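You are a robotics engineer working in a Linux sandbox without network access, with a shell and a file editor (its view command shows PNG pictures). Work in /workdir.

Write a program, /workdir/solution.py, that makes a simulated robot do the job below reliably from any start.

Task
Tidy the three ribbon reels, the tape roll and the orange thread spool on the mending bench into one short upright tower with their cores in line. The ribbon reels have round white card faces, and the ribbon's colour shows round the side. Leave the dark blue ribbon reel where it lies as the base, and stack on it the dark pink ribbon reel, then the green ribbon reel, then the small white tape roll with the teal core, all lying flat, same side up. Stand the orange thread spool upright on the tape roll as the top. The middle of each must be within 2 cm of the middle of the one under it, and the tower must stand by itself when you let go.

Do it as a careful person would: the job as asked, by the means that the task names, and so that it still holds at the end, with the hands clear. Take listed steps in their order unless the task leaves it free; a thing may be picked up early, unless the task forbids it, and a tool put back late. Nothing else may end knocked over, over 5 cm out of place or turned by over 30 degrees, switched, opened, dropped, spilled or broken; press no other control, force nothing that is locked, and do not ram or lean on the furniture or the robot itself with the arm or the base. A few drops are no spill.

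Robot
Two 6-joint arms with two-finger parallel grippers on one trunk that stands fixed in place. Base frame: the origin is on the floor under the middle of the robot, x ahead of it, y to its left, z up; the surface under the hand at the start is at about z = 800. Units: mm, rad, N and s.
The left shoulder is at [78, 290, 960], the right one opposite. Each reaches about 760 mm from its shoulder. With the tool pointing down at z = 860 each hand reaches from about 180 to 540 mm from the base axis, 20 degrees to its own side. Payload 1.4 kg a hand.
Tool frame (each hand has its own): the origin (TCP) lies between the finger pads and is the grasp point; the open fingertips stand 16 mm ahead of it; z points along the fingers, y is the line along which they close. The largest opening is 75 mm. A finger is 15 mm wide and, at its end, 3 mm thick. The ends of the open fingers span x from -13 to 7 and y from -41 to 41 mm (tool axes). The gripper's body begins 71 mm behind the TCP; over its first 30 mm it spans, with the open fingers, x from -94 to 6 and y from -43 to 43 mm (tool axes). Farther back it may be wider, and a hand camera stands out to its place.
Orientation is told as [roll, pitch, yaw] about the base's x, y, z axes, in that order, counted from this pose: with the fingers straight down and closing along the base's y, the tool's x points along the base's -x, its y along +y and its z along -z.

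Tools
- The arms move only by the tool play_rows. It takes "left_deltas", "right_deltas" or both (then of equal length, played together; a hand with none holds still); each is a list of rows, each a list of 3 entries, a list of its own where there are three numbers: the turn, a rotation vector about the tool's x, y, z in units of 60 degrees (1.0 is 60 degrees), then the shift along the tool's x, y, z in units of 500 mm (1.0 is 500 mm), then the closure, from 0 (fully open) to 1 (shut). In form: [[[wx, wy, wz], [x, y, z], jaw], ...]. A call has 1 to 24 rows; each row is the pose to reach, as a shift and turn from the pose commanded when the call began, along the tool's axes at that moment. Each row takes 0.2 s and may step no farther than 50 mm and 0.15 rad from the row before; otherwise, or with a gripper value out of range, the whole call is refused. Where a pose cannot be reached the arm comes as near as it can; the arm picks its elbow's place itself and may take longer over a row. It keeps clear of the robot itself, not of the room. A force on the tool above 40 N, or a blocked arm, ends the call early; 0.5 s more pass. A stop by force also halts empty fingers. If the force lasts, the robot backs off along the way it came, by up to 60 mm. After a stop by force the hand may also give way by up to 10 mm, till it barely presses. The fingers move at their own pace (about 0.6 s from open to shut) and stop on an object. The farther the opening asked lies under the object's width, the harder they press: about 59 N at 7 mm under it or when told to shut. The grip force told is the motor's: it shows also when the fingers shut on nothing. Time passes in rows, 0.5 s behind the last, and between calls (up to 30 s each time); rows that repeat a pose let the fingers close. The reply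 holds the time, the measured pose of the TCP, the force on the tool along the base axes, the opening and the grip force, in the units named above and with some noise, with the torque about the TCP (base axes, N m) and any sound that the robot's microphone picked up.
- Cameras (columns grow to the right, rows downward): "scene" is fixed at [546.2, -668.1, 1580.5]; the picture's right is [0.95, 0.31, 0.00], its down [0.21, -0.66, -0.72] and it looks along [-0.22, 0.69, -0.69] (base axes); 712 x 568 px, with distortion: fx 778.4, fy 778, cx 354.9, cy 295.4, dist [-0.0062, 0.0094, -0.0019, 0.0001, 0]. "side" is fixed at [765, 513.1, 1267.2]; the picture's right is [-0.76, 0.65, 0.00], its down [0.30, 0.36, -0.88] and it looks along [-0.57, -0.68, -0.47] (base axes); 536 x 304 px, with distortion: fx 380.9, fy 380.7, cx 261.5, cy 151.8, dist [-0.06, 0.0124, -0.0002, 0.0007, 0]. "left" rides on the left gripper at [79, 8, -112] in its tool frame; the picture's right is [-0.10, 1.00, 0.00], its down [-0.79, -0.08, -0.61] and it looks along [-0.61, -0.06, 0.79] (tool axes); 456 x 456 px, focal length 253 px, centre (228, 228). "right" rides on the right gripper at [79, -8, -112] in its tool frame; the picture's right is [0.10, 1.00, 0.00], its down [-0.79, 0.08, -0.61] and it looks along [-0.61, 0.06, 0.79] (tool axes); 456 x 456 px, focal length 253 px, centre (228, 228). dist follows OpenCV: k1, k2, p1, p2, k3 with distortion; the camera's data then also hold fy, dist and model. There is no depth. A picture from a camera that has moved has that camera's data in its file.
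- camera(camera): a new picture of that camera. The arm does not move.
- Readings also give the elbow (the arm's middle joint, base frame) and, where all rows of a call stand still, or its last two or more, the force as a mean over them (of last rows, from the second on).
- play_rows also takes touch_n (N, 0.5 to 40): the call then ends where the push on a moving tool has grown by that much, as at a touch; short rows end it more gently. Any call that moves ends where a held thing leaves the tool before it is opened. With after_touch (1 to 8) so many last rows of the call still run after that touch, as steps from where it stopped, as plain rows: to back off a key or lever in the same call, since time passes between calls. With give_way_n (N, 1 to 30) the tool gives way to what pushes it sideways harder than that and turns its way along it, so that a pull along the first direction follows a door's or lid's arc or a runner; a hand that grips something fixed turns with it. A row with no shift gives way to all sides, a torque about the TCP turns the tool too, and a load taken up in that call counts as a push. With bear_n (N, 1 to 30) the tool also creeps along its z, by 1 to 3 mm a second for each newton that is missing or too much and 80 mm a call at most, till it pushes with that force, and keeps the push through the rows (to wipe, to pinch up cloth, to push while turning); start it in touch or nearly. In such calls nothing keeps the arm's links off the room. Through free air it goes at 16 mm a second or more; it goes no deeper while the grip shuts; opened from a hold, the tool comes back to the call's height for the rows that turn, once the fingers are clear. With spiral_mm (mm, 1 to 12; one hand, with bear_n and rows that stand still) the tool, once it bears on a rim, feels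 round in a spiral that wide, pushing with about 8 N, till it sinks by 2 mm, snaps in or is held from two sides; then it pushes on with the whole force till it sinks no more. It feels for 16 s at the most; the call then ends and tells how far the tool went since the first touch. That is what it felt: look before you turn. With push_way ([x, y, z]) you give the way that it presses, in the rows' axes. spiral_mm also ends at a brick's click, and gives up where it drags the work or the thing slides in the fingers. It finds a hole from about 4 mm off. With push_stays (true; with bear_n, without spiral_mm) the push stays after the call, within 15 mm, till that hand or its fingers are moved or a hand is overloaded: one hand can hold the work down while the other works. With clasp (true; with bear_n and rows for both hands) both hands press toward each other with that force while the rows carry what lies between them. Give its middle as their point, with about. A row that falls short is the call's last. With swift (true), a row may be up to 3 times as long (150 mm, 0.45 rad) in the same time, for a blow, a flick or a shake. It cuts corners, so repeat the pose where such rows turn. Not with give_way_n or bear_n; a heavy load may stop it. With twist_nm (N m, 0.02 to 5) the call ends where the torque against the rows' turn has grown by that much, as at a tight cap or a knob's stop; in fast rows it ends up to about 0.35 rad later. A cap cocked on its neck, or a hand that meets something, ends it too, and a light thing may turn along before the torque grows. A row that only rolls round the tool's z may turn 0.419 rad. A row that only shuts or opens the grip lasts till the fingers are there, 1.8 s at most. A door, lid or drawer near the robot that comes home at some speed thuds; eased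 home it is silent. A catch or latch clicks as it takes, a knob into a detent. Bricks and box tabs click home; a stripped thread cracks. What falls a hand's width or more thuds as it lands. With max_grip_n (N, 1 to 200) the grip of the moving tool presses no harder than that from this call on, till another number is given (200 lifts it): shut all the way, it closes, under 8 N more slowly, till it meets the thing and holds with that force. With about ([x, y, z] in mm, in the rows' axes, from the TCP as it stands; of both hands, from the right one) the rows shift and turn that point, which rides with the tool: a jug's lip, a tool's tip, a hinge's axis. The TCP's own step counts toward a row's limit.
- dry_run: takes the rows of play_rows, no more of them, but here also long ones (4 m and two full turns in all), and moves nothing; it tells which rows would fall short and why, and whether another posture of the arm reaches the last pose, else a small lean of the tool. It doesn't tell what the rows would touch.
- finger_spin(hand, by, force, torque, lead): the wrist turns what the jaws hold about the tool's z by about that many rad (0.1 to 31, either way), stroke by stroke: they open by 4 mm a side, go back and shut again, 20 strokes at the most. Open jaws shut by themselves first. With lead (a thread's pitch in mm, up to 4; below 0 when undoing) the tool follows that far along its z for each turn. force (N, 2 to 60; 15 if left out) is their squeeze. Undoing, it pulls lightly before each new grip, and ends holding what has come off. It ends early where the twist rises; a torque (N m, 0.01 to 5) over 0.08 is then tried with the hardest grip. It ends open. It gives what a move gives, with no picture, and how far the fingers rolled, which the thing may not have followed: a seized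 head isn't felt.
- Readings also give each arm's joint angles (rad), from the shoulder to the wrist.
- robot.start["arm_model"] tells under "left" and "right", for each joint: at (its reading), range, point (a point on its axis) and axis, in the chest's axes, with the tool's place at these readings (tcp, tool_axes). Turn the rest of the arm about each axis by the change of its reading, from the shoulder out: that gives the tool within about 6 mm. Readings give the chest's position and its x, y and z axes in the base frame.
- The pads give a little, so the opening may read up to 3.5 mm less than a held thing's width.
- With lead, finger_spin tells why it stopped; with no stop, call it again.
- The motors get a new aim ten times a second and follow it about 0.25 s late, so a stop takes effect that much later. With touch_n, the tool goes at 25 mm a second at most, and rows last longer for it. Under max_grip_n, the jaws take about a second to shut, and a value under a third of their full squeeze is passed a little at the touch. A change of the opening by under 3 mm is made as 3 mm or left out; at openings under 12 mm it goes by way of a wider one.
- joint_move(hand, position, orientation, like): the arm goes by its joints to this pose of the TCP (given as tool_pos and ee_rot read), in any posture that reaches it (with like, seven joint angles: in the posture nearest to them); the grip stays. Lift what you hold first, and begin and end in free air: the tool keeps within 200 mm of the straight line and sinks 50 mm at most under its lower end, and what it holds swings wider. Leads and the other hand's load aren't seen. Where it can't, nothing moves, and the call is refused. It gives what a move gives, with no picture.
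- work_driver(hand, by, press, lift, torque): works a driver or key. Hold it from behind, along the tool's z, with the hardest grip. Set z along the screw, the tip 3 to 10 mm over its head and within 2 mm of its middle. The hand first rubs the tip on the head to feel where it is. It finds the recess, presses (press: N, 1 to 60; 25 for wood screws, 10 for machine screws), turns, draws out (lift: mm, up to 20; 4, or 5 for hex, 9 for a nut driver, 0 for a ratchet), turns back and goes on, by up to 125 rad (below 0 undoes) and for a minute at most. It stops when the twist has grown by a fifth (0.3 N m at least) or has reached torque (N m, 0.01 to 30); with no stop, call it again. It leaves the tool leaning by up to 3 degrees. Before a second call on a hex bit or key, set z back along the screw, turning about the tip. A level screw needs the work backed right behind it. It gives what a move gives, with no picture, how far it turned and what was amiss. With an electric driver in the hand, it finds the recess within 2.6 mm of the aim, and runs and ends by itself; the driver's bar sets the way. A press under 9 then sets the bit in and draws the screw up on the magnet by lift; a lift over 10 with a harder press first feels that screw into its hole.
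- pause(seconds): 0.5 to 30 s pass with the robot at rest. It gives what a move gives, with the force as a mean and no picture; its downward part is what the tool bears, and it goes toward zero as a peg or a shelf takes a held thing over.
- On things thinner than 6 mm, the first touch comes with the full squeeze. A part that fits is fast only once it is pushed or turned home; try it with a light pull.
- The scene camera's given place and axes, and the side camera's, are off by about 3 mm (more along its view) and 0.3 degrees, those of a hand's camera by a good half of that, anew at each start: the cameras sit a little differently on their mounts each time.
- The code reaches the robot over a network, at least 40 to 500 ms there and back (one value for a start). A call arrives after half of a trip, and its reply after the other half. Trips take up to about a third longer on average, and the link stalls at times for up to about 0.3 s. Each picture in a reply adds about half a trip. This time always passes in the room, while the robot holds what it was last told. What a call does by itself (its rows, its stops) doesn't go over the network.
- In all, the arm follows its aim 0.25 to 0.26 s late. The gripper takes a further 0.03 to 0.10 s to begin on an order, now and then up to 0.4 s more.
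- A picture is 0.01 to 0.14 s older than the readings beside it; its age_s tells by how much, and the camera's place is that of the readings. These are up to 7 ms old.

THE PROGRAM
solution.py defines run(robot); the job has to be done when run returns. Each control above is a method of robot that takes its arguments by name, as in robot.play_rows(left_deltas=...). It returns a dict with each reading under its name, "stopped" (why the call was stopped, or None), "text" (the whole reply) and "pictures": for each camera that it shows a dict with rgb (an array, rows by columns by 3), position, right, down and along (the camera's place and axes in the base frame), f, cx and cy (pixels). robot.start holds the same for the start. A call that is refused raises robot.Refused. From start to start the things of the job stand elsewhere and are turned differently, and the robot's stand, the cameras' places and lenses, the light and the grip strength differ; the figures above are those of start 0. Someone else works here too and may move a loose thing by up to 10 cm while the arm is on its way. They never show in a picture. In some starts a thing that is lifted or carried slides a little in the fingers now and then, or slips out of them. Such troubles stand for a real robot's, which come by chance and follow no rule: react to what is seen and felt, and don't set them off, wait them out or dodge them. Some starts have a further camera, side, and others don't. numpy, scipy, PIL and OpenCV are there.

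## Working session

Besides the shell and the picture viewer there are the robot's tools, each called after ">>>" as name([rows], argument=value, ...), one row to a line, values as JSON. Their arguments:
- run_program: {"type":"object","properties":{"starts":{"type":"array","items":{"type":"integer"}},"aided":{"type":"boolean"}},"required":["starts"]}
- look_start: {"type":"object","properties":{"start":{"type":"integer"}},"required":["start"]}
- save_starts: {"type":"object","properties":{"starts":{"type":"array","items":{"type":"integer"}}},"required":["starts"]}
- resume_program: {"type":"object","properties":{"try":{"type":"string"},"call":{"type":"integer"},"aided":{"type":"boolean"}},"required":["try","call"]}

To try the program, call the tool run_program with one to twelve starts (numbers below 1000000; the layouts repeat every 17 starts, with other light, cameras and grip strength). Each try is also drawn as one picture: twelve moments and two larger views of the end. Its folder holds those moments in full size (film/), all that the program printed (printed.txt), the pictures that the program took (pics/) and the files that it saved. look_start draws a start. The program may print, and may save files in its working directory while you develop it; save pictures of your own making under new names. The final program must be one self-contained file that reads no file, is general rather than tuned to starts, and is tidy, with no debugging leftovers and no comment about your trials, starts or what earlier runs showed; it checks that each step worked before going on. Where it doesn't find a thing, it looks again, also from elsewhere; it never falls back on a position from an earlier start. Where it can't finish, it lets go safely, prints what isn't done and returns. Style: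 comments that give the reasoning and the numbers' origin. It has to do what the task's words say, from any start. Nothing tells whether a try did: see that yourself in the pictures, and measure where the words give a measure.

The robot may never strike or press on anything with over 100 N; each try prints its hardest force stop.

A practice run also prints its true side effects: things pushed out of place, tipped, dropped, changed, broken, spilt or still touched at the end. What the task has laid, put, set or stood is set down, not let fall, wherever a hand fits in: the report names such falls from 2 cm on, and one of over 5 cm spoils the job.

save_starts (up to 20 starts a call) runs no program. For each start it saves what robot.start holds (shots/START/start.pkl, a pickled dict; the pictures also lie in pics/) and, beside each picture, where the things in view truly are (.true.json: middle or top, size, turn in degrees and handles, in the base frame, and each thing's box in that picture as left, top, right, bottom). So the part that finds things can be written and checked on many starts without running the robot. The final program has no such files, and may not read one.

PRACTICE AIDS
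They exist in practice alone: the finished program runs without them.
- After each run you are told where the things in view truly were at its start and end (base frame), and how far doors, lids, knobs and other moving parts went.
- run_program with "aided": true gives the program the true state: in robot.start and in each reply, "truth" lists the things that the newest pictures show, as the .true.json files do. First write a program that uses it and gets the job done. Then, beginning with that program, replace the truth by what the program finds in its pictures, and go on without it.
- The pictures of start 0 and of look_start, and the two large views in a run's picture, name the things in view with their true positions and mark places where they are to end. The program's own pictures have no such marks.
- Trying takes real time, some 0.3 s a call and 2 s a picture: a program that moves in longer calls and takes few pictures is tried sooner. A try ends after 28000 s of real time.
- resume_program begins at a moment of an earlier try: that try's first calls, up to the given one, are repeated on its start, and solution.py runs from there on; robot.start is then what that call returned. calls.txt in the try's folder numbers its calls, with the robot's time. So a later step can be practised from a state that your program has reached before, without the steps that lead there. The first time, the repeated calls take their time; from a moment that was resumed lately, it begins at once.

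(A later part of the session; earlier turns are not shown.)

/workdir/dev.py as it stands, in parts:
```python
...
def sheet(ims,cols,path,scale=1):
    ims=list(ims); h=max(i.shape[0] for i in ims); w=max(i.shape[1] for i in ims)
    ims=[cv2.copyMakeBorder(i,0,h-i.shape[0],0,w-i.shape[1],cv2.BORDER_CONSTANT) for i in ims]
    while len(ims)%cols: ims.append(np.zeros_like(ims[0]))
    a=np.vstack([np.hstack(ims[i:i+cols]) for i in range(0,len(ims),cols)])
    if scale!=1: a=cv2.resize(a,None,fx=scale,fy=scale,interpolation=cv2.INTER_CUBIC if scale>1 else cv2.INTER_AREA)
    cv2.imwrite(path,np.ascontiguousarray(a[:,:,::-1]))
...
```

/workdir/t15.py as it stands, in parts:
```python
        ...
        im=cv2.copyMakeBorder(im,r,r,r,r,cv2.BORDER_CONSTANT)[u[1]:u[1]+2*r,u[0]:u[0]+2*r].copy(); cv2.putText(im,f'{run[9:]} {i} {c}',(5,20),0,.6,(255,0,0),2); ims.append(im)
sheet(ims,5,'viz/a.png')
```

>>> run_program(starts=[7001,7002,7003,7004,7005,7006,7007,7008,7009,7010,7011,7012])

```text
start 7001: the program ran to its end; ended at 164 s after 112 calls; force stops 0; side effects: none; picture: runs/014_start7001/film.png
truly, at the start (base frame, mm): ribbon reel middle [407.0, -151.0, 812.0], turned 79.0 degrees; ribbon reel middle [559.0, 55.0, 812.0], turned 52.0 degrees; ribbon reel middle [357.0, 61.0, 812.0], turned -147.0 degrees; surgical tape roll middle [492.0, 217.0, 806.0], turned -141.0 degrees; thread spool middle [586.0, -30.0, 825.0], turned -158.0 degrees; sewing speed dial middle [722.0, -145.0, 1010.0], turned to 60.0 degrees (shut 0.0, open 120.0); empty bobbin middle [650.0, -260.0, 806.0], turned 90.0 degrees; leather tag middle [630.0, -340.0, 802.0], turned 87.0 degrees; sewing machine power switch middle [721.0, -145.0, 882.0],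 turned to -0.0 degrees (shut 0.0, open 36.0); cloth patch middle [656.0, 303.0, 801.0], its own corners [[720.0, 234.0, 801.0], [723.0, 362.0, 802.0], [596.0, 370.0, 803.0], [593.0, 242.0, 802.0]], 100% lying open
truly, at the end (base frame, mm): ribbon reel middle [557.0, 56.0, 836.0], turned 106.0 degrees; ribbon reel middle [559.0, 55.0, 812.0], turned 52.0 degrees; ribbon reel middle [556.0, 57.0, 860.0], turned -134.0 degrees; surgical tape roll middle [556.0, 59.0, 878.0], turned -156.0 degrees; thread spool middle [559.0, 61.0, 910.0], turned -177.0 degrees; tailor chalk middle [627.0, 457.0, 803.0], turned 110.0 degrees; leather tag middle [630.0, -340.0, 802.0], turned 87.0 degrees; notions chest top left drawer middle [520.0, -528.0, 634.0], slid to 0.0 (shut 0.0, open 384.0); cloth patch middle [656.0, 303.0, 801.0], its own corners [[720.0, 234.0, 801.0], [723.0, 362.0, 802.0], [596.0, 370.0, 803.0], [593.0, 242.0, 802.0]], 100% lying open; empty bobbin middle [650.0, -260.0, 806.0], turned 90.0 degrees; eyelet press plunger middle [730.0, -440.0, 984.0], slid to -0.0 (shut 0.0, open 29.0)
truly, parts that move: sewing speed dial turns from 0 (shut) to 120 (open) degrees: 60 at the start, 60 to 60 on the way, 60 at the end; sewing machine power switch turns from 0 (shut) to 36 (open) degrees: -0 at the start, -0 to -0 on the way, -0 at the end; eyelet press plunger slides from 0 (shut) to 29 (open) mm: -0 at the start, -0 to -0 on the way, -0 at the end; sewing machine handwheel turns from 0 (shut) to 360 (open) degrees: 0 at the start, 0 to 0 on the way, 0 at the end; sewing start button slides from 0 (shut) to 3 (open) mm: -0 at the start, -0 to -0 on the way, -0 at the end; presser foot slides from 0 (shut) to 26 (open) mm: 0.1 at the start, 0.1 to 0.1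 on the way, 0.1 at the end; bobbin winder turns from 0 (shut) to 360 (open) degrees: 0 at the start, 0 to 0 on the way, 0 at the end; notions chest top left drawer slides from 0 (shut) to 384 (open) mm: 0 at the start, 0 to 0 on the way, 0 at the end
The tower stands.

start 7002: the program ran to its end; ended at 216 s after 110 calls; force stops 0; side effects: none; picture: runs/014_start7002/film.png
truly, at the start (base frame, mm): ribbon reel middle [456.0, -71.0, 812.0], turned -89.0 degrees; ribbon reel middle [570.0, -42.0, 812.0], turned 74.0 degrees; ribbon reel middle [379.0, 162.0, 812.0], turned 97.0 degrees; surgical tape roll middle [588.0, 181.0, 806.0], turned 9.0 degrees; thread spool middle [441.0, -203.0, 825.0], turned -68.0 degrees
truly, at the end (base frame, mm): ribbon reel middle [566.0, -45.0, 836.0], turned -92.0 degrees; ribbon reel middle [570.0, -42.0, 812.0], turned 74.0 degrees; ribbon reel middle [566.0, -46.0, 860.0], turned 64.0 degrees; surgical tape roll middle [568.0, -49.0, 878.0], turned -14.0 degrees; thread spool middle [571.0, -48.0, 910.0], turned -55.0 degrees; leather tag middle [680.0, -390.0, 802.0], turned 87.0 degrees
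truly, parts that move: mending chest top right drawer slides from 0 (shut) to 384 (open) mm: 0 at the start, 0 to 0 on the way, 0 at the end; sewing machine power switch turns from 0 (shut) to 36 (open) degrees: -0 at the start, -0 to -0 on the way, -0 at the end; sewing speed dial turns from 0 (shut) to 120 (open) degrees: 60 at the start, 60 to 60 on the way, 60 at the end; sewing start button slides from 0 (shut) to 3 (open) mm: -0 at the start, -0 to -0 on the way, -0 at the end; presser foot slides from 0 (shut) to 26 (open) mm: 0.1 at the start, 0.1 to 0.1 on the way, 0.1 at the end; eyelet press plunger slides from 0 (shut) to 29 (open) mm: -0 at the start, -0 to -0 on the way, -0 at the end; bobbin winder turns from 0 (shut) to 360 (open) degrees: 0 at the start, 0 to 0 on the way, 0 at the end; bobbin winder lever turns from 0 (shut) to 36 (open) degrees: -0 at the start, -0 to -0 on the way, -0 at the end
The tower stands.

start 7003: the program ran to its end; ended at 211 s after 122 calls; force stops 0; side effects: none; picture: runs/014_start7003/film.png
truly, at the start (base frame, mm): ribbon reel middle [610.0, -123.0, 812.0], turned 64.0 degrees; ribbon reel middle [498.0, 5.0, 812.0], turned 34.0 degrees; ribbon reel middle [441.0, 153.0, 812.0], turned -41.0 degrees; surgical tape roll middle [631.0, 140.0, 806.0], turned -166.0 degrees; thread spool middle [701.0, -109.0, 825.0], turned -154.0 degrees
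truly, at the end (base frame, mm): ribbon reel middle [496.0, 5.0, 836.0], turned 80.0 degrees; ribbon reel middle [498.0, 5.0, 812.0], turned 34.0 degrees; ribbon reel middle [493.0, 7.0, 860.0], turned -54.0 degrees; surgical tape roll middle [493.0, 6.0, 878.0], turned 175.0 degrees; thread spool middle [496.0, 9.0, 910.0], turned -146.0 degrees; leather tag middle [680.0, -390.0, 802.0], turned 87.0 degrees
truly, parts that move: mending chest top right drawer slides from 0 (shut) to 384 (open) mm: 0 at the start, 0 to 0 on the way, 0 at the end; sewing machine power switch turns from 0 (shut) to 36 (open) degrees: -0 at the start, -0 to -0 on the way, -0 at the end; sewing speed dial turns from 0 (shut) to 120 (open) degrees: 60 at the start, 60 to 60 on the way, 60 at the end; sewing machine handwheel turns from 0 (shut) to 360 (open) degrees: 0 at the start, 0 to 0 on the way, 0 at the end; bobbin winder lever turns from 0 (shut) to 36 (open) degrees: -0 at the start, -0 to -0 on the way, -0 at the end; sewing start button slides from 0 (shut) to 3 (open) mm: -0 at the start, -0 to -0 on the way, -0 at the end; bobbin winder turns from 0 (shut) to 360 (open) degrees: 0 at the start, 0 to 0 on the way, 0 at the end; presser foot slides from 0 (shut) to 26 (open) mm: 0.1 at the start, 0.1 to 0.1 on the way, 0.1 at the end
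Setback: the spool is not where it was
The tower stands.

start 7004: the program ran to its end; ended at 167 s after 99 calls; force stops 0; side effects: none; picture: runs/014_start7004/film.png
truly, at the start (base frame, mm): ribbon reel middle [382.0, -164.0, 812.0], turned -126.0 degrees; ribbon reel middle [572.0, 57.0, 812.0], turned -132.0 degrees; ribbon reel middle [335.0, 121.0, 812.0], turned -74.0 degrees; surgical tape roll middle [486.0, 142.0, 806.0], turned -13.0 degrees; thread spool middle [526.0, -29.0, 825.0], turned 74.0 degrees; sewing start button middle [695.0, 190.0, 970.0], slid to -0.0 (shut 0.0, open 3.0); leather tag middle [580.0, -290.0, 802.0], turned 87.0 degrees; eyelet press plunger middle [680.0, -390.0, 984.0], slid to -0.0 (shut 0.0, open 29.0); wound bobbin middle [692.0, 190.0, 852.0], turned 90.0 degrees; notions chest top left drawer middle [470.0, -478.0, 634.0], slid to 0.0 (shut 0.0, open 384.0); cloth patch middle [606.0, 353.0, 801.0], its own corners [[670.0, 284.0, 801.0], [672.0, 412.0, 802.0], [546.0, 420.0, 803.0], [543.0, 292.0, 802.0]], 100% lying open; sewing speed dial middle [672.0, -95.0, 1010.0], turned to 60.0 degrees (shut 0.0, open 120.0); sewing machine power switch middle [671.0, -95.0, 882.0], turned to -0.0 degrees (shut 0.0, open 36.0); empty bobbin middle [600.0, -210.0, 806.0], turned 90.0 degrees
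truly, at the end (base frame, mm): ribbon reel middle [572.0, 58.0, 836.0], turned -77.0 degrees; ribbon reel middle [572.0, 57.0, 812.0], turned -132.0 degrees; ribbon reel middle [568.0, 59.0, 860.0], turned -46.0 degrees; surgical tape roll middle [570.0, 59.0, 878.0], turned -19.0 degrees; thread spool middle [570.0, 59.0, 910.0], turned 78.0 degrees; leather tag middle [580.0, -290.0, 802.0], turned 87.0 degrees; cloth patch middle [606.0, 353.0, 801.0], its own corners [[670.0, 284.0, 801.0], [672.0, 412.0, 802.0], [546.0, 420.0, 803.0], [543.0, 292.0, 802.0]], 100% lying open; eyelet press plunger middle [680.0, -390.0, 984.0], slid to -0.0 (shut 0.0, open 29.0); notions chest top left drawer middle [470.0, -478.0, 634.0], slid to 0.0 (shut 0.0, open 384.0); empty bobbin middle [600.0, -210.0, 806.0], turned 90.0 degrees; tailor chalk middle [662.0, 479.0, 803.0], turned 110.0 degrees; leather tag middle [665.0, -290.0, 802.0], turned 96.0 degrees; empty bobbin middle [650.0, -210.0, 806.0], turned 90.0 degrees
truly, parts that move: sewing start button slides from 0 (shut) to 3 (open) mm: -0 at the start, -0 to -0 on the way, -0 at the end; eyelet press plunger slides from 0 (shut) to 29 (open) mm: -0 at the start, -0 to -0 on the way, -0 at the end; notions chest top left drawer slides from 0 (shut) to 384 (open) mm: 0 at the start, 0 to 0 on the way, 0 at the end; sewing speed dial turns from 0 (shut) to 120 (open) degrees: 60 at the start, 60 to 60 on the way, 60 at the end; sewing machine power switch turns from 0 (shut) to 36 (open) degrees: -0 at the start, -0 to -0 on the way, -0 at the end; sewing machine handwheel turns from 0 (shut) to 360 (open) degrees: 0 at the start, 0 to 0 on the way, 0 at the end; presser foot slides from 0 (shut) to 26 (open) mm: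 0.1 at the start, 0.1 to 0.1 on the way, 0.1 at the end; bobbin winder turns from 0 (shut) to 360 (open) degrees: 0 at the start, 0 to 0 on the way, 0 at the end
The tower stands.

start 7005: the program ran to its end; ended at 176 s after 113 calls; force stops 0; side effects: none; picture: runs/014_start7005/film.png
truly, at the start (base frame, mm): ribbon reel middle [417.0, -60.0, 812.0], turned -179.0 degrees; ribbon reel middle [526.0, -7.0, 812.0], turned -34.0 degrees; ribbon reel middle [430.0, 237.0, 812.0], turned 155.0 degrees; surgical tape roll middle [550.0, 154.0, 806.0], turned -13.0 degrees; thread spool middle [692.0, -112.0, 825.0], turned -136.0 degrees
truly, at the end (base frame, mm): ribbon reel middle [523.0, -9.0, 836.0], turned 180.0 degrees; ribbon reel middle [526.0, -7.0, 812.0], turned -34.0 degrees; ribbon reel middle [520.0, -6.0, 860.0], turned 132.0 degrees; surgical tape roll middle [519.0, -5.0, 878.0], turned -30.0 degrees; thread spool middle [520.0, -5.0, 910.0], turned -100.0 degrees
truly, parts that move: sewing machine power switch turns from 0 (shut) to 36 (open) degrees: -0 at the start, -0 to -0 on the way, -0 at the end; sewing speed dial turns from 0 (shut) to 120 (open) degrees: 60 at the start, 60 to 60 on the way, 60 at the end; mending chest top right drawer slides from 0 (shut) to 384 (open) mm: 0 at the start, 0 to 0 on the way, 0 at the end; eyelet press plunger slides from 0 (shut) to 29 (open) mm: -0 at the start, -0 to -0 on the way, -0 at the end; sewing machine handwheel turns from 0 (shut) to 360 (open) degrees: 0 at the start, 0 to 0 on the way, 0 at the end; bobbin winder lever turns from 0 (shut) to 36 (open) degrees: -0 at the start, -0 to -0 on the way, -0 at the end; bobbin winder turns from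 0 (shut) to 360 (open) degrees: 0 at the start, 0 to 0 on the way, 0 at the end; sewing start button slides from 0 (shut) to 3 (open) mm: -0 at the start, -0 to -0 on the way, -0 at the end
The tower stands.

start 7006: the program ran to its end; ended at 190 s after 117 calls; force stops 0; side effects: none; picture: runs/014_start7006/film.png
truly, at the start (base frame, mm): ribbon reel middle [439.0, -94.0, 812.0], turned -95.0 degrees; ribbon reel middle [613.0, -87.0, 812.0], turned -83.0 degrees; ribbon reel middle [395.0, 206.0, 812.0], turned -61.0 degrees; surgical tape roll middle [564.0, 187.0, 806.0], turned 16.0 degrees; thread spool middle [536.0, -56.0, 825.0], turned 141.0 degrees
truly, at the end (base frame, mm): ribbon reel middle [614.0, -88.0, 836.0], turned -103.0 degrees; ribbon reel middle [613.0, -87.0, 812.0], turned -83.0 degrees; ribbon reel middle [616.0, -88.0, 860.0], turned -97.0 degrees; surgical tape roll middle [617.0, -89.0, 878.0], turned -6.0 degrees; thread spool middle [621.0, -86.0, 910.0], turned 134.0 degrees; tailor chalk middle [677.0, 422.0, 803.0], turned 110.0 degrees; leather tag middle [680.0, -390.0, 802.0], turned 87.0 degrees
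truly, parts that move: mending chest top right drawer slides from 0 (shut) to 384 (open) mm: 0 at the start, 0 to 0 on the way, 0 at the end; sewing machine power switch turns from 0 (shut) to 36 (open) degrees: -0 at the start, -0 to -0 on the way, -0 at the end; sewing speed dial turns from 0 (shut) to 120 (open) degrees: 60 at the start, 60 to 60 on the way, 60 at the end; sewing machine handwheel turns from 0 (shut) to 360 (open) degrees: 0 at the start, 0 to 0 on the way, 0 at the end; presser foot slides from 0 (shut) to 26 (open) mm: 0.1 at the start, 0.1 to 0.1 on the way, 0.1 at the end; bobbin winder lever turns from 0 (shut) to 36 (open) degrees: -0 at the start, -0 to -0 on the way, -0 at the end; bobbin winder turns from 0 (shut) to 360 (open) degrees: 0 at the start, 0 to 0 on the way, 0 at the end; sewing start button slides from 0 (shut) to 3 (open) mm: -0 at the start, -0 to -0 on the way, -0 at the end
The tower stands.

start 7007: the program ran to its end; ended at 198 s after 132 calls; force stops 0; side effects: none; picture: runs/014_start7007/film.png
truly, at the start (base frame, mm): ribbon reel middle [478.0, -200.0, 812.0], turned -176.0 degrees; ribbon reel middle [572.0, -49.0, 812.0], turned 157.0 degrees; ribbon reel middle [404.0, 167.0, 812.0], turned -64.0 degrees; surgical tape roll middle [646.0, 143.0, 806.0], turned -111.0 degrees; thread spool middle [594.0, -191.0, 825.0], turned -143.0 degrees
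truly, at the end (base frame, mm): ribbon reel middle [569.0, -51.0, 836.0], turned -152.0 degrees; ribbon reel middle [572.0, -49.0, 812.0], turned 157.0 degrees; ribbon reel middle [567.0, -52.0, 860.0], turned -92.0 degrees; surgical tape roll middle [568.0, -53.0, 878.0], turned -132.0 degrees; thread spool middle [573.0, -52.0, 910.0], turned -126.0 degrees; leather tag middle [630.0, -340.0, 802.0], turned 87.0 degrees; notions chest top left drawer middle [520.0, -529.0, 634.0], slid to 0.0 (shut 0.0, open 384.0); cloth patch middle [656.0, 303.0, 801.0], its own corners [[720.0, 234.0, 801.0], [723.0, 362.0, 802.0], [596.0, 370.0, 803.0], [593.0, 242.0, 802.0]], 100% lying open; tailor chalk middle [685.0, 429.0, 803.0], turned 110.0 degrees; empty bobbin middle [650.0, -260.0, 806.0], turned 90.0 degrees; eyelet press plunger middle [730.0, -440.0, 984.0], slid to -0.0 (shut 0.0, open 29.0)
truly, parts that move: mending chest top right drawer slides from 0 (shut) to 384 (open) mm: 0 at the start, 0 to 0 on the way, 0 at the end; sewing machine power switch turns from 0 (shut) to 36 (open) degrees: -0 at the start, -0 to -0 on the way, -0 at the end; sewing speed dial turns from 0 (shut) to 120 (open) degrees: 60 at the start, 60 to 60 on the way, 60 at the end; eyelet press plunger slides from 0 (shut) to 29 (open) mm: -0 at the start, -0 to -0 on the way, -0 at the end; sewing machine handwheel turns from 0 (shut) to 360 (open) degrees: 0 at the start, 0 to 0 on the way, 0 at the end; notions chest top left drawer slides from 0 (shut) to 384 (open) mm: 0 at the start, 0 to 0 on the way, 0 at the end; bobbin winder lever turns from 0 (shut) to 36 (open) degrees: -0 at the start, -0 to -0 on the way, -0 at the end; sewing start button slides from 0 (shut) to 3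 (open) mm: -0 at the start, -0 to -0 on the way, -0 at the end
The tower stands.

start 7008: the program ran to its end; ended at 157 s after 96 calls; force stops 0; side effects: none; picture: runs/014_start7008/film.png
truly, at the start (base frame, mm): ribbon reel middle [329.0, -105.0, 812.0], turned -136.0 degrees; ribbon reel middle [458.0, 48.0, 812.0], turned -177.0 degrees; ribbon reel middle [463.0, 258.0, 812.0], turned -133.0 degrees; surgical tape roll middle [557.0, 199.0, 806.0], turned 94.0 degrees; thread spool middle [454.0, -145.0, 825.0], turned -150.0 degrees; cloth patch middle [606.0, 303.0, 801.0], its own corners [[670.0, 234.0, 801.0], [673.0, 362.0, 802.0], [546.0, 370.0, 803.0], [543.0, 242.0, 802.0]], 100% lying open; sewing start button middle [695.0, 140.0, 970.0], slid to -0.0 (shut 0.0, open 3.0); sewing speed dial middle [672.0, -145.0, 1010.0], turned to 60.0 degrees (shut 0.0, open 120.0); empty bobbin middle [600.0, -260.0, 806.0], turned 90.0 degrees; wound bobbin middle [692.0, 140.0, 852.0], turned 90.0 degrees; sewing machine power switch middle [671.0, -145.0, 882.0], turned to -0.0 degrees (shut 0.0, open 36.0)
truly, at the end (base frame, mm): ribbon reel middle [455.0, 49.0, 836.0], turned -112.0 degrees; ribbon reel middle [458.0, 48.0, 812.0], turned -177.0 degrees; ribbon reel middle [456.0, 46.0, 860.0], turned -159.0 degrees; surgical tape roll middle [455.0, 46.0, 878.0], turned 74.0 degrees; thread spool middle [455.0, 47.0, 910.0], turned -131.0 degrees; leather tag middle [580.0, -340.0, 802.0], turned 87.0 degrees; cloth patch middle [606.0, 303.0, 801.0], its own corners [[670.0, 234.0, 801.0], [673.0, 362.0, 802.0], [546.0, 370.0, 803.0], [543.0, 242.0, 802.0]], 100% lying open; eyelet press plunger middle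 [680.0, -440.0, 984.0], slid to -0.0 (shut 0.0, open 29.0); notions chest top left drawer middle [470.0, -528.0, 634.0], slid to 0.0 (shut 0.0, open 384.0); empty bobbin middle [600.0, -260.0, 806.0], turned 90.0 degrees; leather tag middle [665.0, -340.0, 802.0], turned 96.0 degrees; empty bobbin middle [650.0, -260.0, 806.0], turned 90.0 degrees
truly, parts that move: sewing start button slides from 0 (shut) to 3 (open) mm: -0 at the start, -0 to -0 on the way, -0 at the end; sewing speed dial turns from 0 (shut) to 120 (open) degrees: 60 at the start, 60 to 60 on the way, 60 at the end; sewing machine power switch turns from 0 (shut) to 36 (open) degrees: -0 at the start, -0 to -0 on the way, -0 at the end; eyelet press plunger slides from 0 (shut) to 29 (open) mm: -0 at the start, -0 to -0 on the way, -0 at the end; presser foot slides from 0 (shut) to 26 (open) mm: 0.1 at the start, 0.1 to 0.1 on the way, 0.1 at the end; sewing machine handwheel turns from 0 (shut) to 360 (open) degrees: 0 at the start, 0 to 0 on the way, 0 at the end; bobbin winder lever turns from 0 (shut) to 36 (open) degrees: -0 at the start, -0 to -0 on the way, -0 at the end; bobbin winder turns from 0 (shut) to 360 (open) degrees: 0 at the start, 0 to 0 on the way, 0 at the end
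The tower stands.

start 7009: the program ran to its end; ended at 168 s after 106 calls; force stops 0; side effects: none; picture: runs/014_start7009/film.png
truly, at the start (base frame, mm): ribbon reel middle [347.0, -151.0, 812.0], turned 95.0 degrees; ribbon reel middle [342.0, 37.0, 812.0], turned -33.0 degrees; ribbon reel middle [445.0, 153.0, 812.0], turned 98.0 degrees; surgical tape roll middle [417.0, 240.0, 806.0], turned 60.0 degrees; thread spool middle [506.0, -87.0, 825.0], turned 7.0 degrees; leather tag middle [630.0, -290.0, 802.0], turned 87.0 degrees; notions chest top left drawer middle [520.0, -479.0, 634.0], slid to 0.0 (shut 0.0, open 384.0)
truly, at the end (base frame, mm): ribbon reel middle [340.0, 38.0, 836.0], turned 110.0 degrees; ribbon reel middle [342.0, 37.0, 812.0], turned -33.0 degrees; ribbon reel middle [338.0, 40.0, 860.0], turned 75.0 degrees; surgical tape roll middle [337.0, 40.0, 878.0], turned 26.0 degrees; thread spool middle [338.0, 42.0, 910.0], turned 26.0 degrees; tailor chalk middle [542.0, 479.0, 803.0], turned 110.0 degrees; leather tag middle [630.0, -290.0, 802.0], turned 87.0 degrees; notions chest top left drawer middle [520.0, -479.0, 634.0], slid to 0.0 (shut 0.0, open 384.0); cloth patch middle [656.0, 353.0, 801.0], its own corners [[720.0, 284.0, 801.0], [723.0, 412.0, 802.0], [596.0, 420.0, 803.0], [593.0, 292.0, 802.0]], 100% lying open; eyelet press plunger middle [730.0, -390.0, 984.0], slid to -0.0 (shut 0.0, open 29.0)
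truly, parts that move: notions chest top left drawer slides from 0 (shut) to 384 (open) mm: 0 at the start, 0 to 0 on the way, 0 at the end; eyelet press plunger slides from 0 (shut) to 29 (open) mm: -0 at the start, -0 to -0 on the way, -0 at the end; sewing machine power switch turns from 0 (shut) to 36 (open) degrees: -0 at the start, -0 to -0 on the way, -0 at the end; sewing speed dial turns from 0 (shut) to 120 (open) degrees: 60 at the start, 60 to 60 on the way, 60 at the end; sewing start button slides from 0 (shut) to 3 (open) mm: -0 at the start, -0 to -0 on the way, -0 at the end; presser foot slides from 0 (shut) to 26 (open) mm: 0.1 at the start, 0.1 to 0.1 on the way, 0.1 at the end; sewing machine handwheel turns from 0 (shut) to 360 (open) degrees: 0 at the start, 0 to 0 on the way, 0 at the end; bobbin winder lever turns from 0 (shut) to 36 (open) degrees: -0 at the start, -0 to -0 on the way, -0 at the end
The tower stands.

start 7010: the program ran to its end; ended at 189 s after 109 calls; force stops 0; side effects: none; picture: runs/014_start7010/film.png
truly, at the start (base frame, mm): ribbon reel middle [343.0, -67.0, 812.0], turned -160.0 degrees; ribbon reel middle [457.0, -38.0, 812.0], turned 13.0 degrees; ribbon reel middle [288.0, 132.0, 812.0], turned 99.0 degrees; surgical tape roll middle [594.0, 46.0, 806.0], turned -2.0 degrees; thread spool middle [556.0, -53.0, 825.0], turned -43.0 degrees; sewing speed dial middle [672.0, -195.0, 1010.0], turned to 60.0 degrees (shut 0.0, open 120.0); cloth patch middle [606.0, 253.0, 801.0], its own corners [[670.0, 184.0, 801.0], [673.0, 312.0, 802.0], [546.0, 320.0, 803.0], [543.0, 192.0, 802.0]], 100% lying open; sewing start button middle [695.0, 90.0, 970.0], slid to -0.0 (shut 0.0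, open 3.0); sewing machine power switch middle [670.0, -195.0, 882.0], turned to -0.0 degrees (shut 0.0, open 36.0)
truly, at the end (base frame, mm): ribbon reel middle [455.0, -36.0, 836.0], turned -147.0 degrees; ribbon reel middle [457.0, -38.0, 812.0], turned 13.0 degrees; ribbon reel middle [455.0, -35.0, 860.0], turned 96.0 degrees; surgical tape roll middle [457.0, -35.0, 878.0], turned -37.0 degrees; thread spool middle [460.0, -32.0, 910.0], turned -62.0 degrees; leather tag middle [580.0, -390.0, 802.0], turned 87.0 degrees; empty bobbin middle [600.0, -310.0, 806.0], turned 90.0 degrees; tailor chalk middle [610.0, 379.0, 803.0], turned 110.0 degrees; eyelet press plunger middle [680.0, -490.0, 984.0], slid to -0.0 (shut 0.0, open 29.0); cloth patch middle [606.0, 253.0, 801.0], its own corners [[670.0, 184.0, 801.0], [673.0, 312.0, 802.0], [546.0, 320.0, 803.0], [543.0, 192.0, 802.0]], 100% lying open; empty bobbin middle [650.0, -310.0, 806.0], turned 90.0 degrees; leather tag middle [665.0, -390.0, 802.0], turned 96.0 degrees; notions chest top left drawer middle [470.0, -579.0, 634.0], slid to 0.0 (shut 0.0, open 384.0); sewing speed dial middle [672.0, -195.0, 1010.0], turned to 60.0 degrees (shut 0.0, open 120.0); sewing machine power switch middle [670.0, -195.0, 882.0], turned to -0.0 degrees (shut 0.0, open 36.0); empty bobbin middle [700.0, -310.0, 806.0], turned 90.0 degrees
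truly, parts that move: sewing speed dial turns from 0 (shut) to 120 (open) degrees: 60 at the start, 60 to 60 on the way, 60 at the end; sewing start button slides from 0 (shut) to 3 (open) mm: -0 at the start, -0 to -0 on the way, -0 at the end; sewing machine power switch turns from 0 (shut) to 36 (open) degrees: -0 at the start, -0 to -0 on the way, -0 at the end; eyelet press plunger slides from 0 (shut) to 29 (open) mm: -0 at the start, -0 to -0 on the way, -0 at the end; notions chest top left drawer slides from 0 (shut) to 384 (open) mm: 0 at the start, 0 to 0 on the way, 0 at the end; presser foot slides from 0 (shut) to 26 (open) mm: 0.1 at the start, 0.1 to 0.1 on the way, 0.1 at the end; bobbin winder turns from 0 (shut) to 360 (open) degrees: 0 at the start, 0 to 0 on the way, 0 at the end; bobbin winder lever turns from 0 (shut) to 36 (open) degrees: -0 at the start, -0 to -0 on the way, -0 at the end
Setback: the spool is not where it was
The tower stands.

start 7011: the program ran to its end; ended at 220 s after 111 calls; force stops 0; side effects: none; picture: runs/014_start7011/film.png
truly, at the start (base frame, mm): ribbon reel middle [341.0, -122.0, 812.0], turned -106.0 degrees; ribbon reel middle [562.0, -27.0, 812.0], turned -3.0 degrees; ribbon reel middle [348.0, 192.0, 812.0], turned 133.0 degrees; surgical tape roll middle [544.0, 182.0, 806.0], turned -176.0 degrees; thread spool middle [493.0, -59.0, 825.0], turned 140.0 degrees; cloth patch middle [656.0, 303.0, 801.0], its own corners [[720.0, 234.0, 801.0], [723.0, 362.0, 802.0], [596.0, 370.0, 803.0], [593.0, 242.0, 802.0]], 100% lying open; sewing start button middle [745.0, 140.0, 970.0], slid to -0.0 (shut 0.0, open 3.0)
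truly, at the end (base frame, mm): ribbon reel middle [561.0, -30.0, 836.0], turned -101.0 degrees; ribbon reel middle [562.0, -27.0, 812.0], turned -3.0 degrees; ribbon reel middle [562.0, -30.0, 860.0], turned 100.0 degrees; surgical tape roll middle [562.0, -30.0, 878.0], turned 163.0 degrees; thread spool middle [565.0, -29.0, 910.0], turned 139.0 degrees; tailor chalk middle [627.0, 459.0, 803.0], turned 110.0 degrees; leather tag middle [630.0, -340.0, 802.0], turned 87.0 degrees; notions chest top left drawer middle [520.0, -529.0, 634.0], slid to 0.0 (shut 0.0, open 384.0); cloth patch middle [656.0, 303.0, 801.0], its own corners [[720.0, 234.0, 801.0], [723.0, 362.0, 802.0], [596.0, 370.0, 803.0], [593.0, 242.0, 802.0]], 100% lying open; empty bobbin middle [650.0, -260.0, 806.0], turned 90.0 degrees; eyelet press plunger middle [730.0, -440.0, 984.0], slid to -0.0 (shut 0.0, open 29.0)
truly, parts that move: sewing start button slides from 0 (shut) to 3 (open) mm: -0 at the start, -0 to -0 on the way, -0 at the end; mending chest top right drawer slides from 0 (shut) to 384 (open) mm: 0 at the start, 0 to 0 on the way, 0 at the end; sewing machine power switch turns from 0 (shut) to 36 (open) degrees: -0 at the start, -0 to -0 on the way, -0 at the end; sewing speed dial turns from 0 (shut) to 120 (open) degrees: 60 at the start, 60 to 60 on the way, 60 at the end; presser foot slides from 0 (shut) to 26 (open) mm: 0.1 at the start, 0.1 to 0.1 on the way, 0.1 at the end; sewing machine handwheel turns from 0 (shut) to 360 (open) degrees: 0 at the start, 0 to 0 on the way, 0 at the end; bobbin winder turns from 0 (shut) to 360 (open) degrees: 0 at the start, 0 to 0 on the way, 0 at the end; bobbin winder lever turns from 0 (shut) to 36 (open) degrees: -0 at the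 start, -0 to -0 on the way, -0 at the end
The tower stands.

start 7012: the program ran to its end; ended at 169 s after 109 calls; force stops 0; side effects: none; picture: runs/014_start7012/film.png
truly, at the start (base frame, mm): ribbon reel middle [406.0, -177.0, 812.0], turned -136.0 degrees; ribbon reel middle [461.0, -7.0, 812.0], turned -76.0 degrees; ribbon reel middle [332.0, 173.0, 812.0], turned 155.0 degrees; surgical tape roll middle [613.0, 139.0, 806.0], turned 81.0 degrees; thread spool middle [606.0, -17.0, 825.0], turned 55.0 degrees; sewing speed dial middle [672.0, -195.0, 1010.0], turned to 60.0 degrees (shut 0.0, open 120.0); cloth patch middle [606.0, 253.0, 801.0], its own corners [[670.0, 184.0, 801.0], [673.0, 312.0, 802.0], [546.0, 320.0, 803.0], [543.0, 192.0, 802.0]], 100% lying open; sewing machine power switch middle [671.0, -195.0, 882.0], turned to -0.0 degrees (shut 0.0, open 36.0); empty bobbin middle [600.0, -310.0, 806.0], turned 90.0 degrees; sewing start button middle [695.0, 90.0, 970.0], slid to -0.0 (shut 0.0, open 3.0); wound bobbin middle [692.0, 90.0, 852.0], turned 90.0 degrees; leather tag middle [580.0, -390.0, 802.0], turned 87.0 degrees; empty bobbin middle [650.0, -310.0, 806.0], turned 90.0 degrees; tailor chalk middle [577.0, 423.0, 803.0], turned 110.0 degrees
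truly, at the end (base frame, mm): ribbon reel middle [459.0, -8.0, 836.0], turned -119.0 degrees; ribbon reel middle [461.0, -7.0, 812.0], turned -76.0 degrees; ribbon reel middle [457.0, -6.0, 860.0], turned 142.0 degrees; surgical tape roll middle [458.0, -6.0, 878.0], turned 39.0 degrees; thread spool middle [459.0, -3.0, 910.0], turned 64.0 degrees; tailor chalk middle [577.0, 423.0, 803.0], turned 110.0 degrees; leather tag middle [580.0, -390.0, 802.0], turned 87.0 degrees; empty bobbin middle [600.0, -310.0, 806.0], turned 90.0 degrees; cloth patch middle [606.0, 253.0, 801.0], its own corners [[670.0, 184.0, 801.0], [673.0, 312.0, 802.0], [546.0, 320.0, 803.0], [543.0, 192.0, 802.0]], 100% lying open; notions chest top left drawer middle [470.0, -578.0, 634.0], slid to 0.0 (shut 0.0, open 384.0); leather tag middle [665.0, -390.0, 802.0], turned 96.0 degrees; empty bobbin middle [650.0, -310.0, 806.0], turned 90.0 degrees
truly, parts that move: sewing speed dial turns from 0 (shut) to 120 (open) degrees: 60 at the start, 60 to 60 on the way, 60 at the end; sewing machine power switch turns from 0 (shut) to 36 (open) degrees: -0 at the start, -0 to -0 on the way, -0 at the end; sewing start button slides from 0 (shut) to 3 (open) mm: -0 at the start, -0 to -0 on the way, -0 at the end; sewing machine handwheel turns from 0 (shut) to 360 (open) degrees: 0 at the start, 0 to 0 on the way, 0 at the end; presser foot slides from 0 (shut) to 26 (open) mm: 0.1 at the start, 0.1 to 0.1 on the way, 0.1 at the end; notions chest top left drawer slides from 0 (shut) to 384 (open) mm: 0 at the start, 0 to 0 on the way, 0 at the end; eyelet press plunger slides from 0 (shut) to 29 (open) mm: -0 at the start, -0 to -0 on the way, -0 at the end; bobbin winder turns from 0 (shut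) to 360 (open) degrees: 0 at the start, 0 to 0 on the way, 0 at the end
The tower stands.
```

```bash
cd /workdir && md5sum solution.py && ls runs/014_start7003 runs/014_start7003/film && ls runs/014_start7003/pics | tr '\n' ' ' && echo && ls runs/014_start7010/pics | tr '\n' ' '
```

```text
21c9e2deab5e1e8af30fcadea154bb44  solution.py
runs/014_start7003:
calls.txt
film
film.png
pics
printed.txt
solution.py

runs/014_start7003/film:
00_0s.png
01_18s.png
02_34s.png
03_49s.png
04_69s.png
05_79s.png
06_102s.png
07_123s.png
08_138s.png
09_164s.png
10_196s.png
11_211s.png
000_left.json 000_left.png 000_right.json 000_right.png 000_scene.json 000_scene.png 000_side.json 000_side.png 003_scene.json 003_scene.png 010_right.json 010_right.png 011_scene.json 011_scene.png 012_side.json 012_side.png 014_right.json 014_right.png 016_right.json 016_right.png 019_right.json 019_right.png 021_right.json 021_right.png 025_right.json 025_right.png 026_scene.json 026_scene.png 027_side.json 027_side.png 029_right.json 029_right.png 032_right.json 032_right.png 034_right.json 034_right.png 039_right.json 039_right.png 040_scene.json 040_scene.png 047_left.json 047_left.png 048_scene.json 048_scene.png 050_left.json 050_left.png 052_left.json 052_left.png 056_left.json 056_left.png 057_scene.json 057_scene.png 059_left.json 059_left.png 062_left.json 062_left.png 064_left.json 064_left.png 066_left.json 066_left.png 070_left.json 070_left.png 071_scene.json 071_scene.png 073_left.json 073_left.png 076_left.json 076_left.png 078_left.json 078_left.png 080_left.json 080_left.png 083_left.json 083_left.png 085_left.json 085_left.png 087_left.json 087_left.png 091_left.json 091_left.png 094_left.json 094_left.png 096_left.json 096_left.png 098_left.json 098_left.png 102_left.json 102_left.png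 103_scene.json 103_scene.png 111_right.json 111_right.png 117_scene.json 117_scene.png 118_side.json 118_side.png 122_right.json 122_right.png 124_right.json 124_right.png 126_right.json 126_right.png 130_right.json 130_right.png 132_right.json 132_right.png 134_right.json 134_right.png 137_right.json 137_right.png 140_right.json 140_right.png 145_scene.json 145_scene.png 
000_left.json 000_left.png 000_right.json 000_right.png 000_scene.json 000_scene.png 000_side.json 000_side.png 003_scene.json 003_scene.png 010_left.json 010_left.png 011_scene.json 011_scene.png 013_left.json 013_left.png 015_left.json 015_left.png 018_left.json 018_left.png 021_left.json 021_left.png 022_scene.json 022_scene.png 024_left.json 024_left.png 027_left.json 027_left.png 029_left.json 029_left.png 033_left.json 033_left.png 034_scene.json 034_scene.png 035_side.json 035_side.png 038_left.json 038_left.png 039_scene.json 039_scene.png 041_left.json 041_left.png 043_left.json 043_left.png 047_left.json 047_left.png 048_scene.json 048_scene.png 051_left.json 051_left.png 053_left.json 053_left.png 055_left.json 055_left.png 058_left.json 058_left.png 061_left.json 061_left.png 062_scene.json 062_scene.png 064_left.json 064_left.png 067_left.json 067_left.png 069_left.json 069_left.png 073_left.json 073_left.png 076_left.json 076_left.png 078_left.json 078_left.png 080_left.json 080_left.png 083_left.json 083_left.png 086_left.json 086_left.png 087_scene.json 087_scene.png 095_right.json 095_right.png 101_scene.json 101_scene.png 102_side.json 102_side.png 106_right.json 106_right.png 108_right.json 108_right.png 111_right.json 111_right.png 114_right.json 114_right.png 117_right.json 117_right.png 119_right.json 119_right.png 121_right.json 121_right.png 125_right.json 125_right.png 129_scene.json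 129_scene.png 
```

View /workdir/runs/014_start7003/film.png

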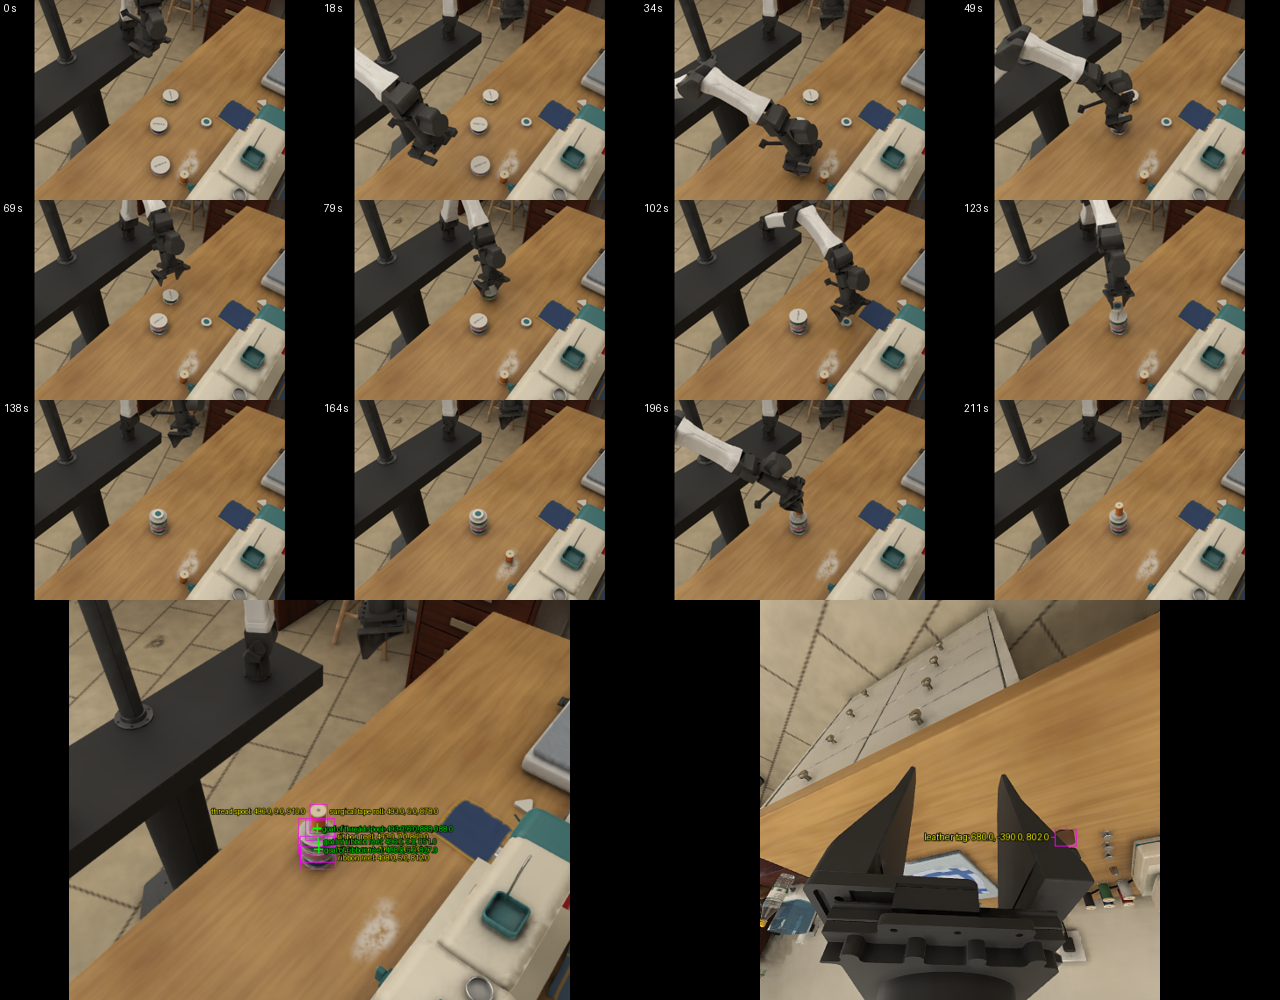

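```bash
cd /workdir && cat > v4.py <<'E'
from dev import *
import glob,sys
rd=lambda f:cv2.imread(f)[:,:,::-1].copy()
ims=[]
for d in sorted(glob.glob(f'runs/{sys.argv[1]}_*')):
    f=sorted(glob.glob(d+'/pics/*_left.png')+glob.glob(d+'/pics/*_right.png'))[-1]
    im=cv2.rotate(rd(f)[0:300,108:348],cv2.ROTATE_180).copy(); cv2.putText(im,d[14:],(5,20),0,.6,(255,0,0),2); ims.append(im)
sheet(ims,6,'viz/a.png')
E
python3 v4.py 014 && python3 - <<'E'
from dev import *
rd=lambda f:cv2.imread(f)[:,:,::-1].copy()
ims=[]
for r,fs in (('7003',('103_scene','111_right','117_scene')),('7010',('087_scene','095_right','101_scene'))):
    for f in fs:
        im=rd(f'runs/014_start{r}/pics/{f}.png'); im=cv2.resize(im,(int(im.shape[1]*400/im.shape[0]),400)); cv2.putText(im,r+' '+f,(5,20),0,.6,(255,0,0),2); ims.append(im)
sheet(ims,3,'viz/b.png')
E
```

```text
(no output)
```

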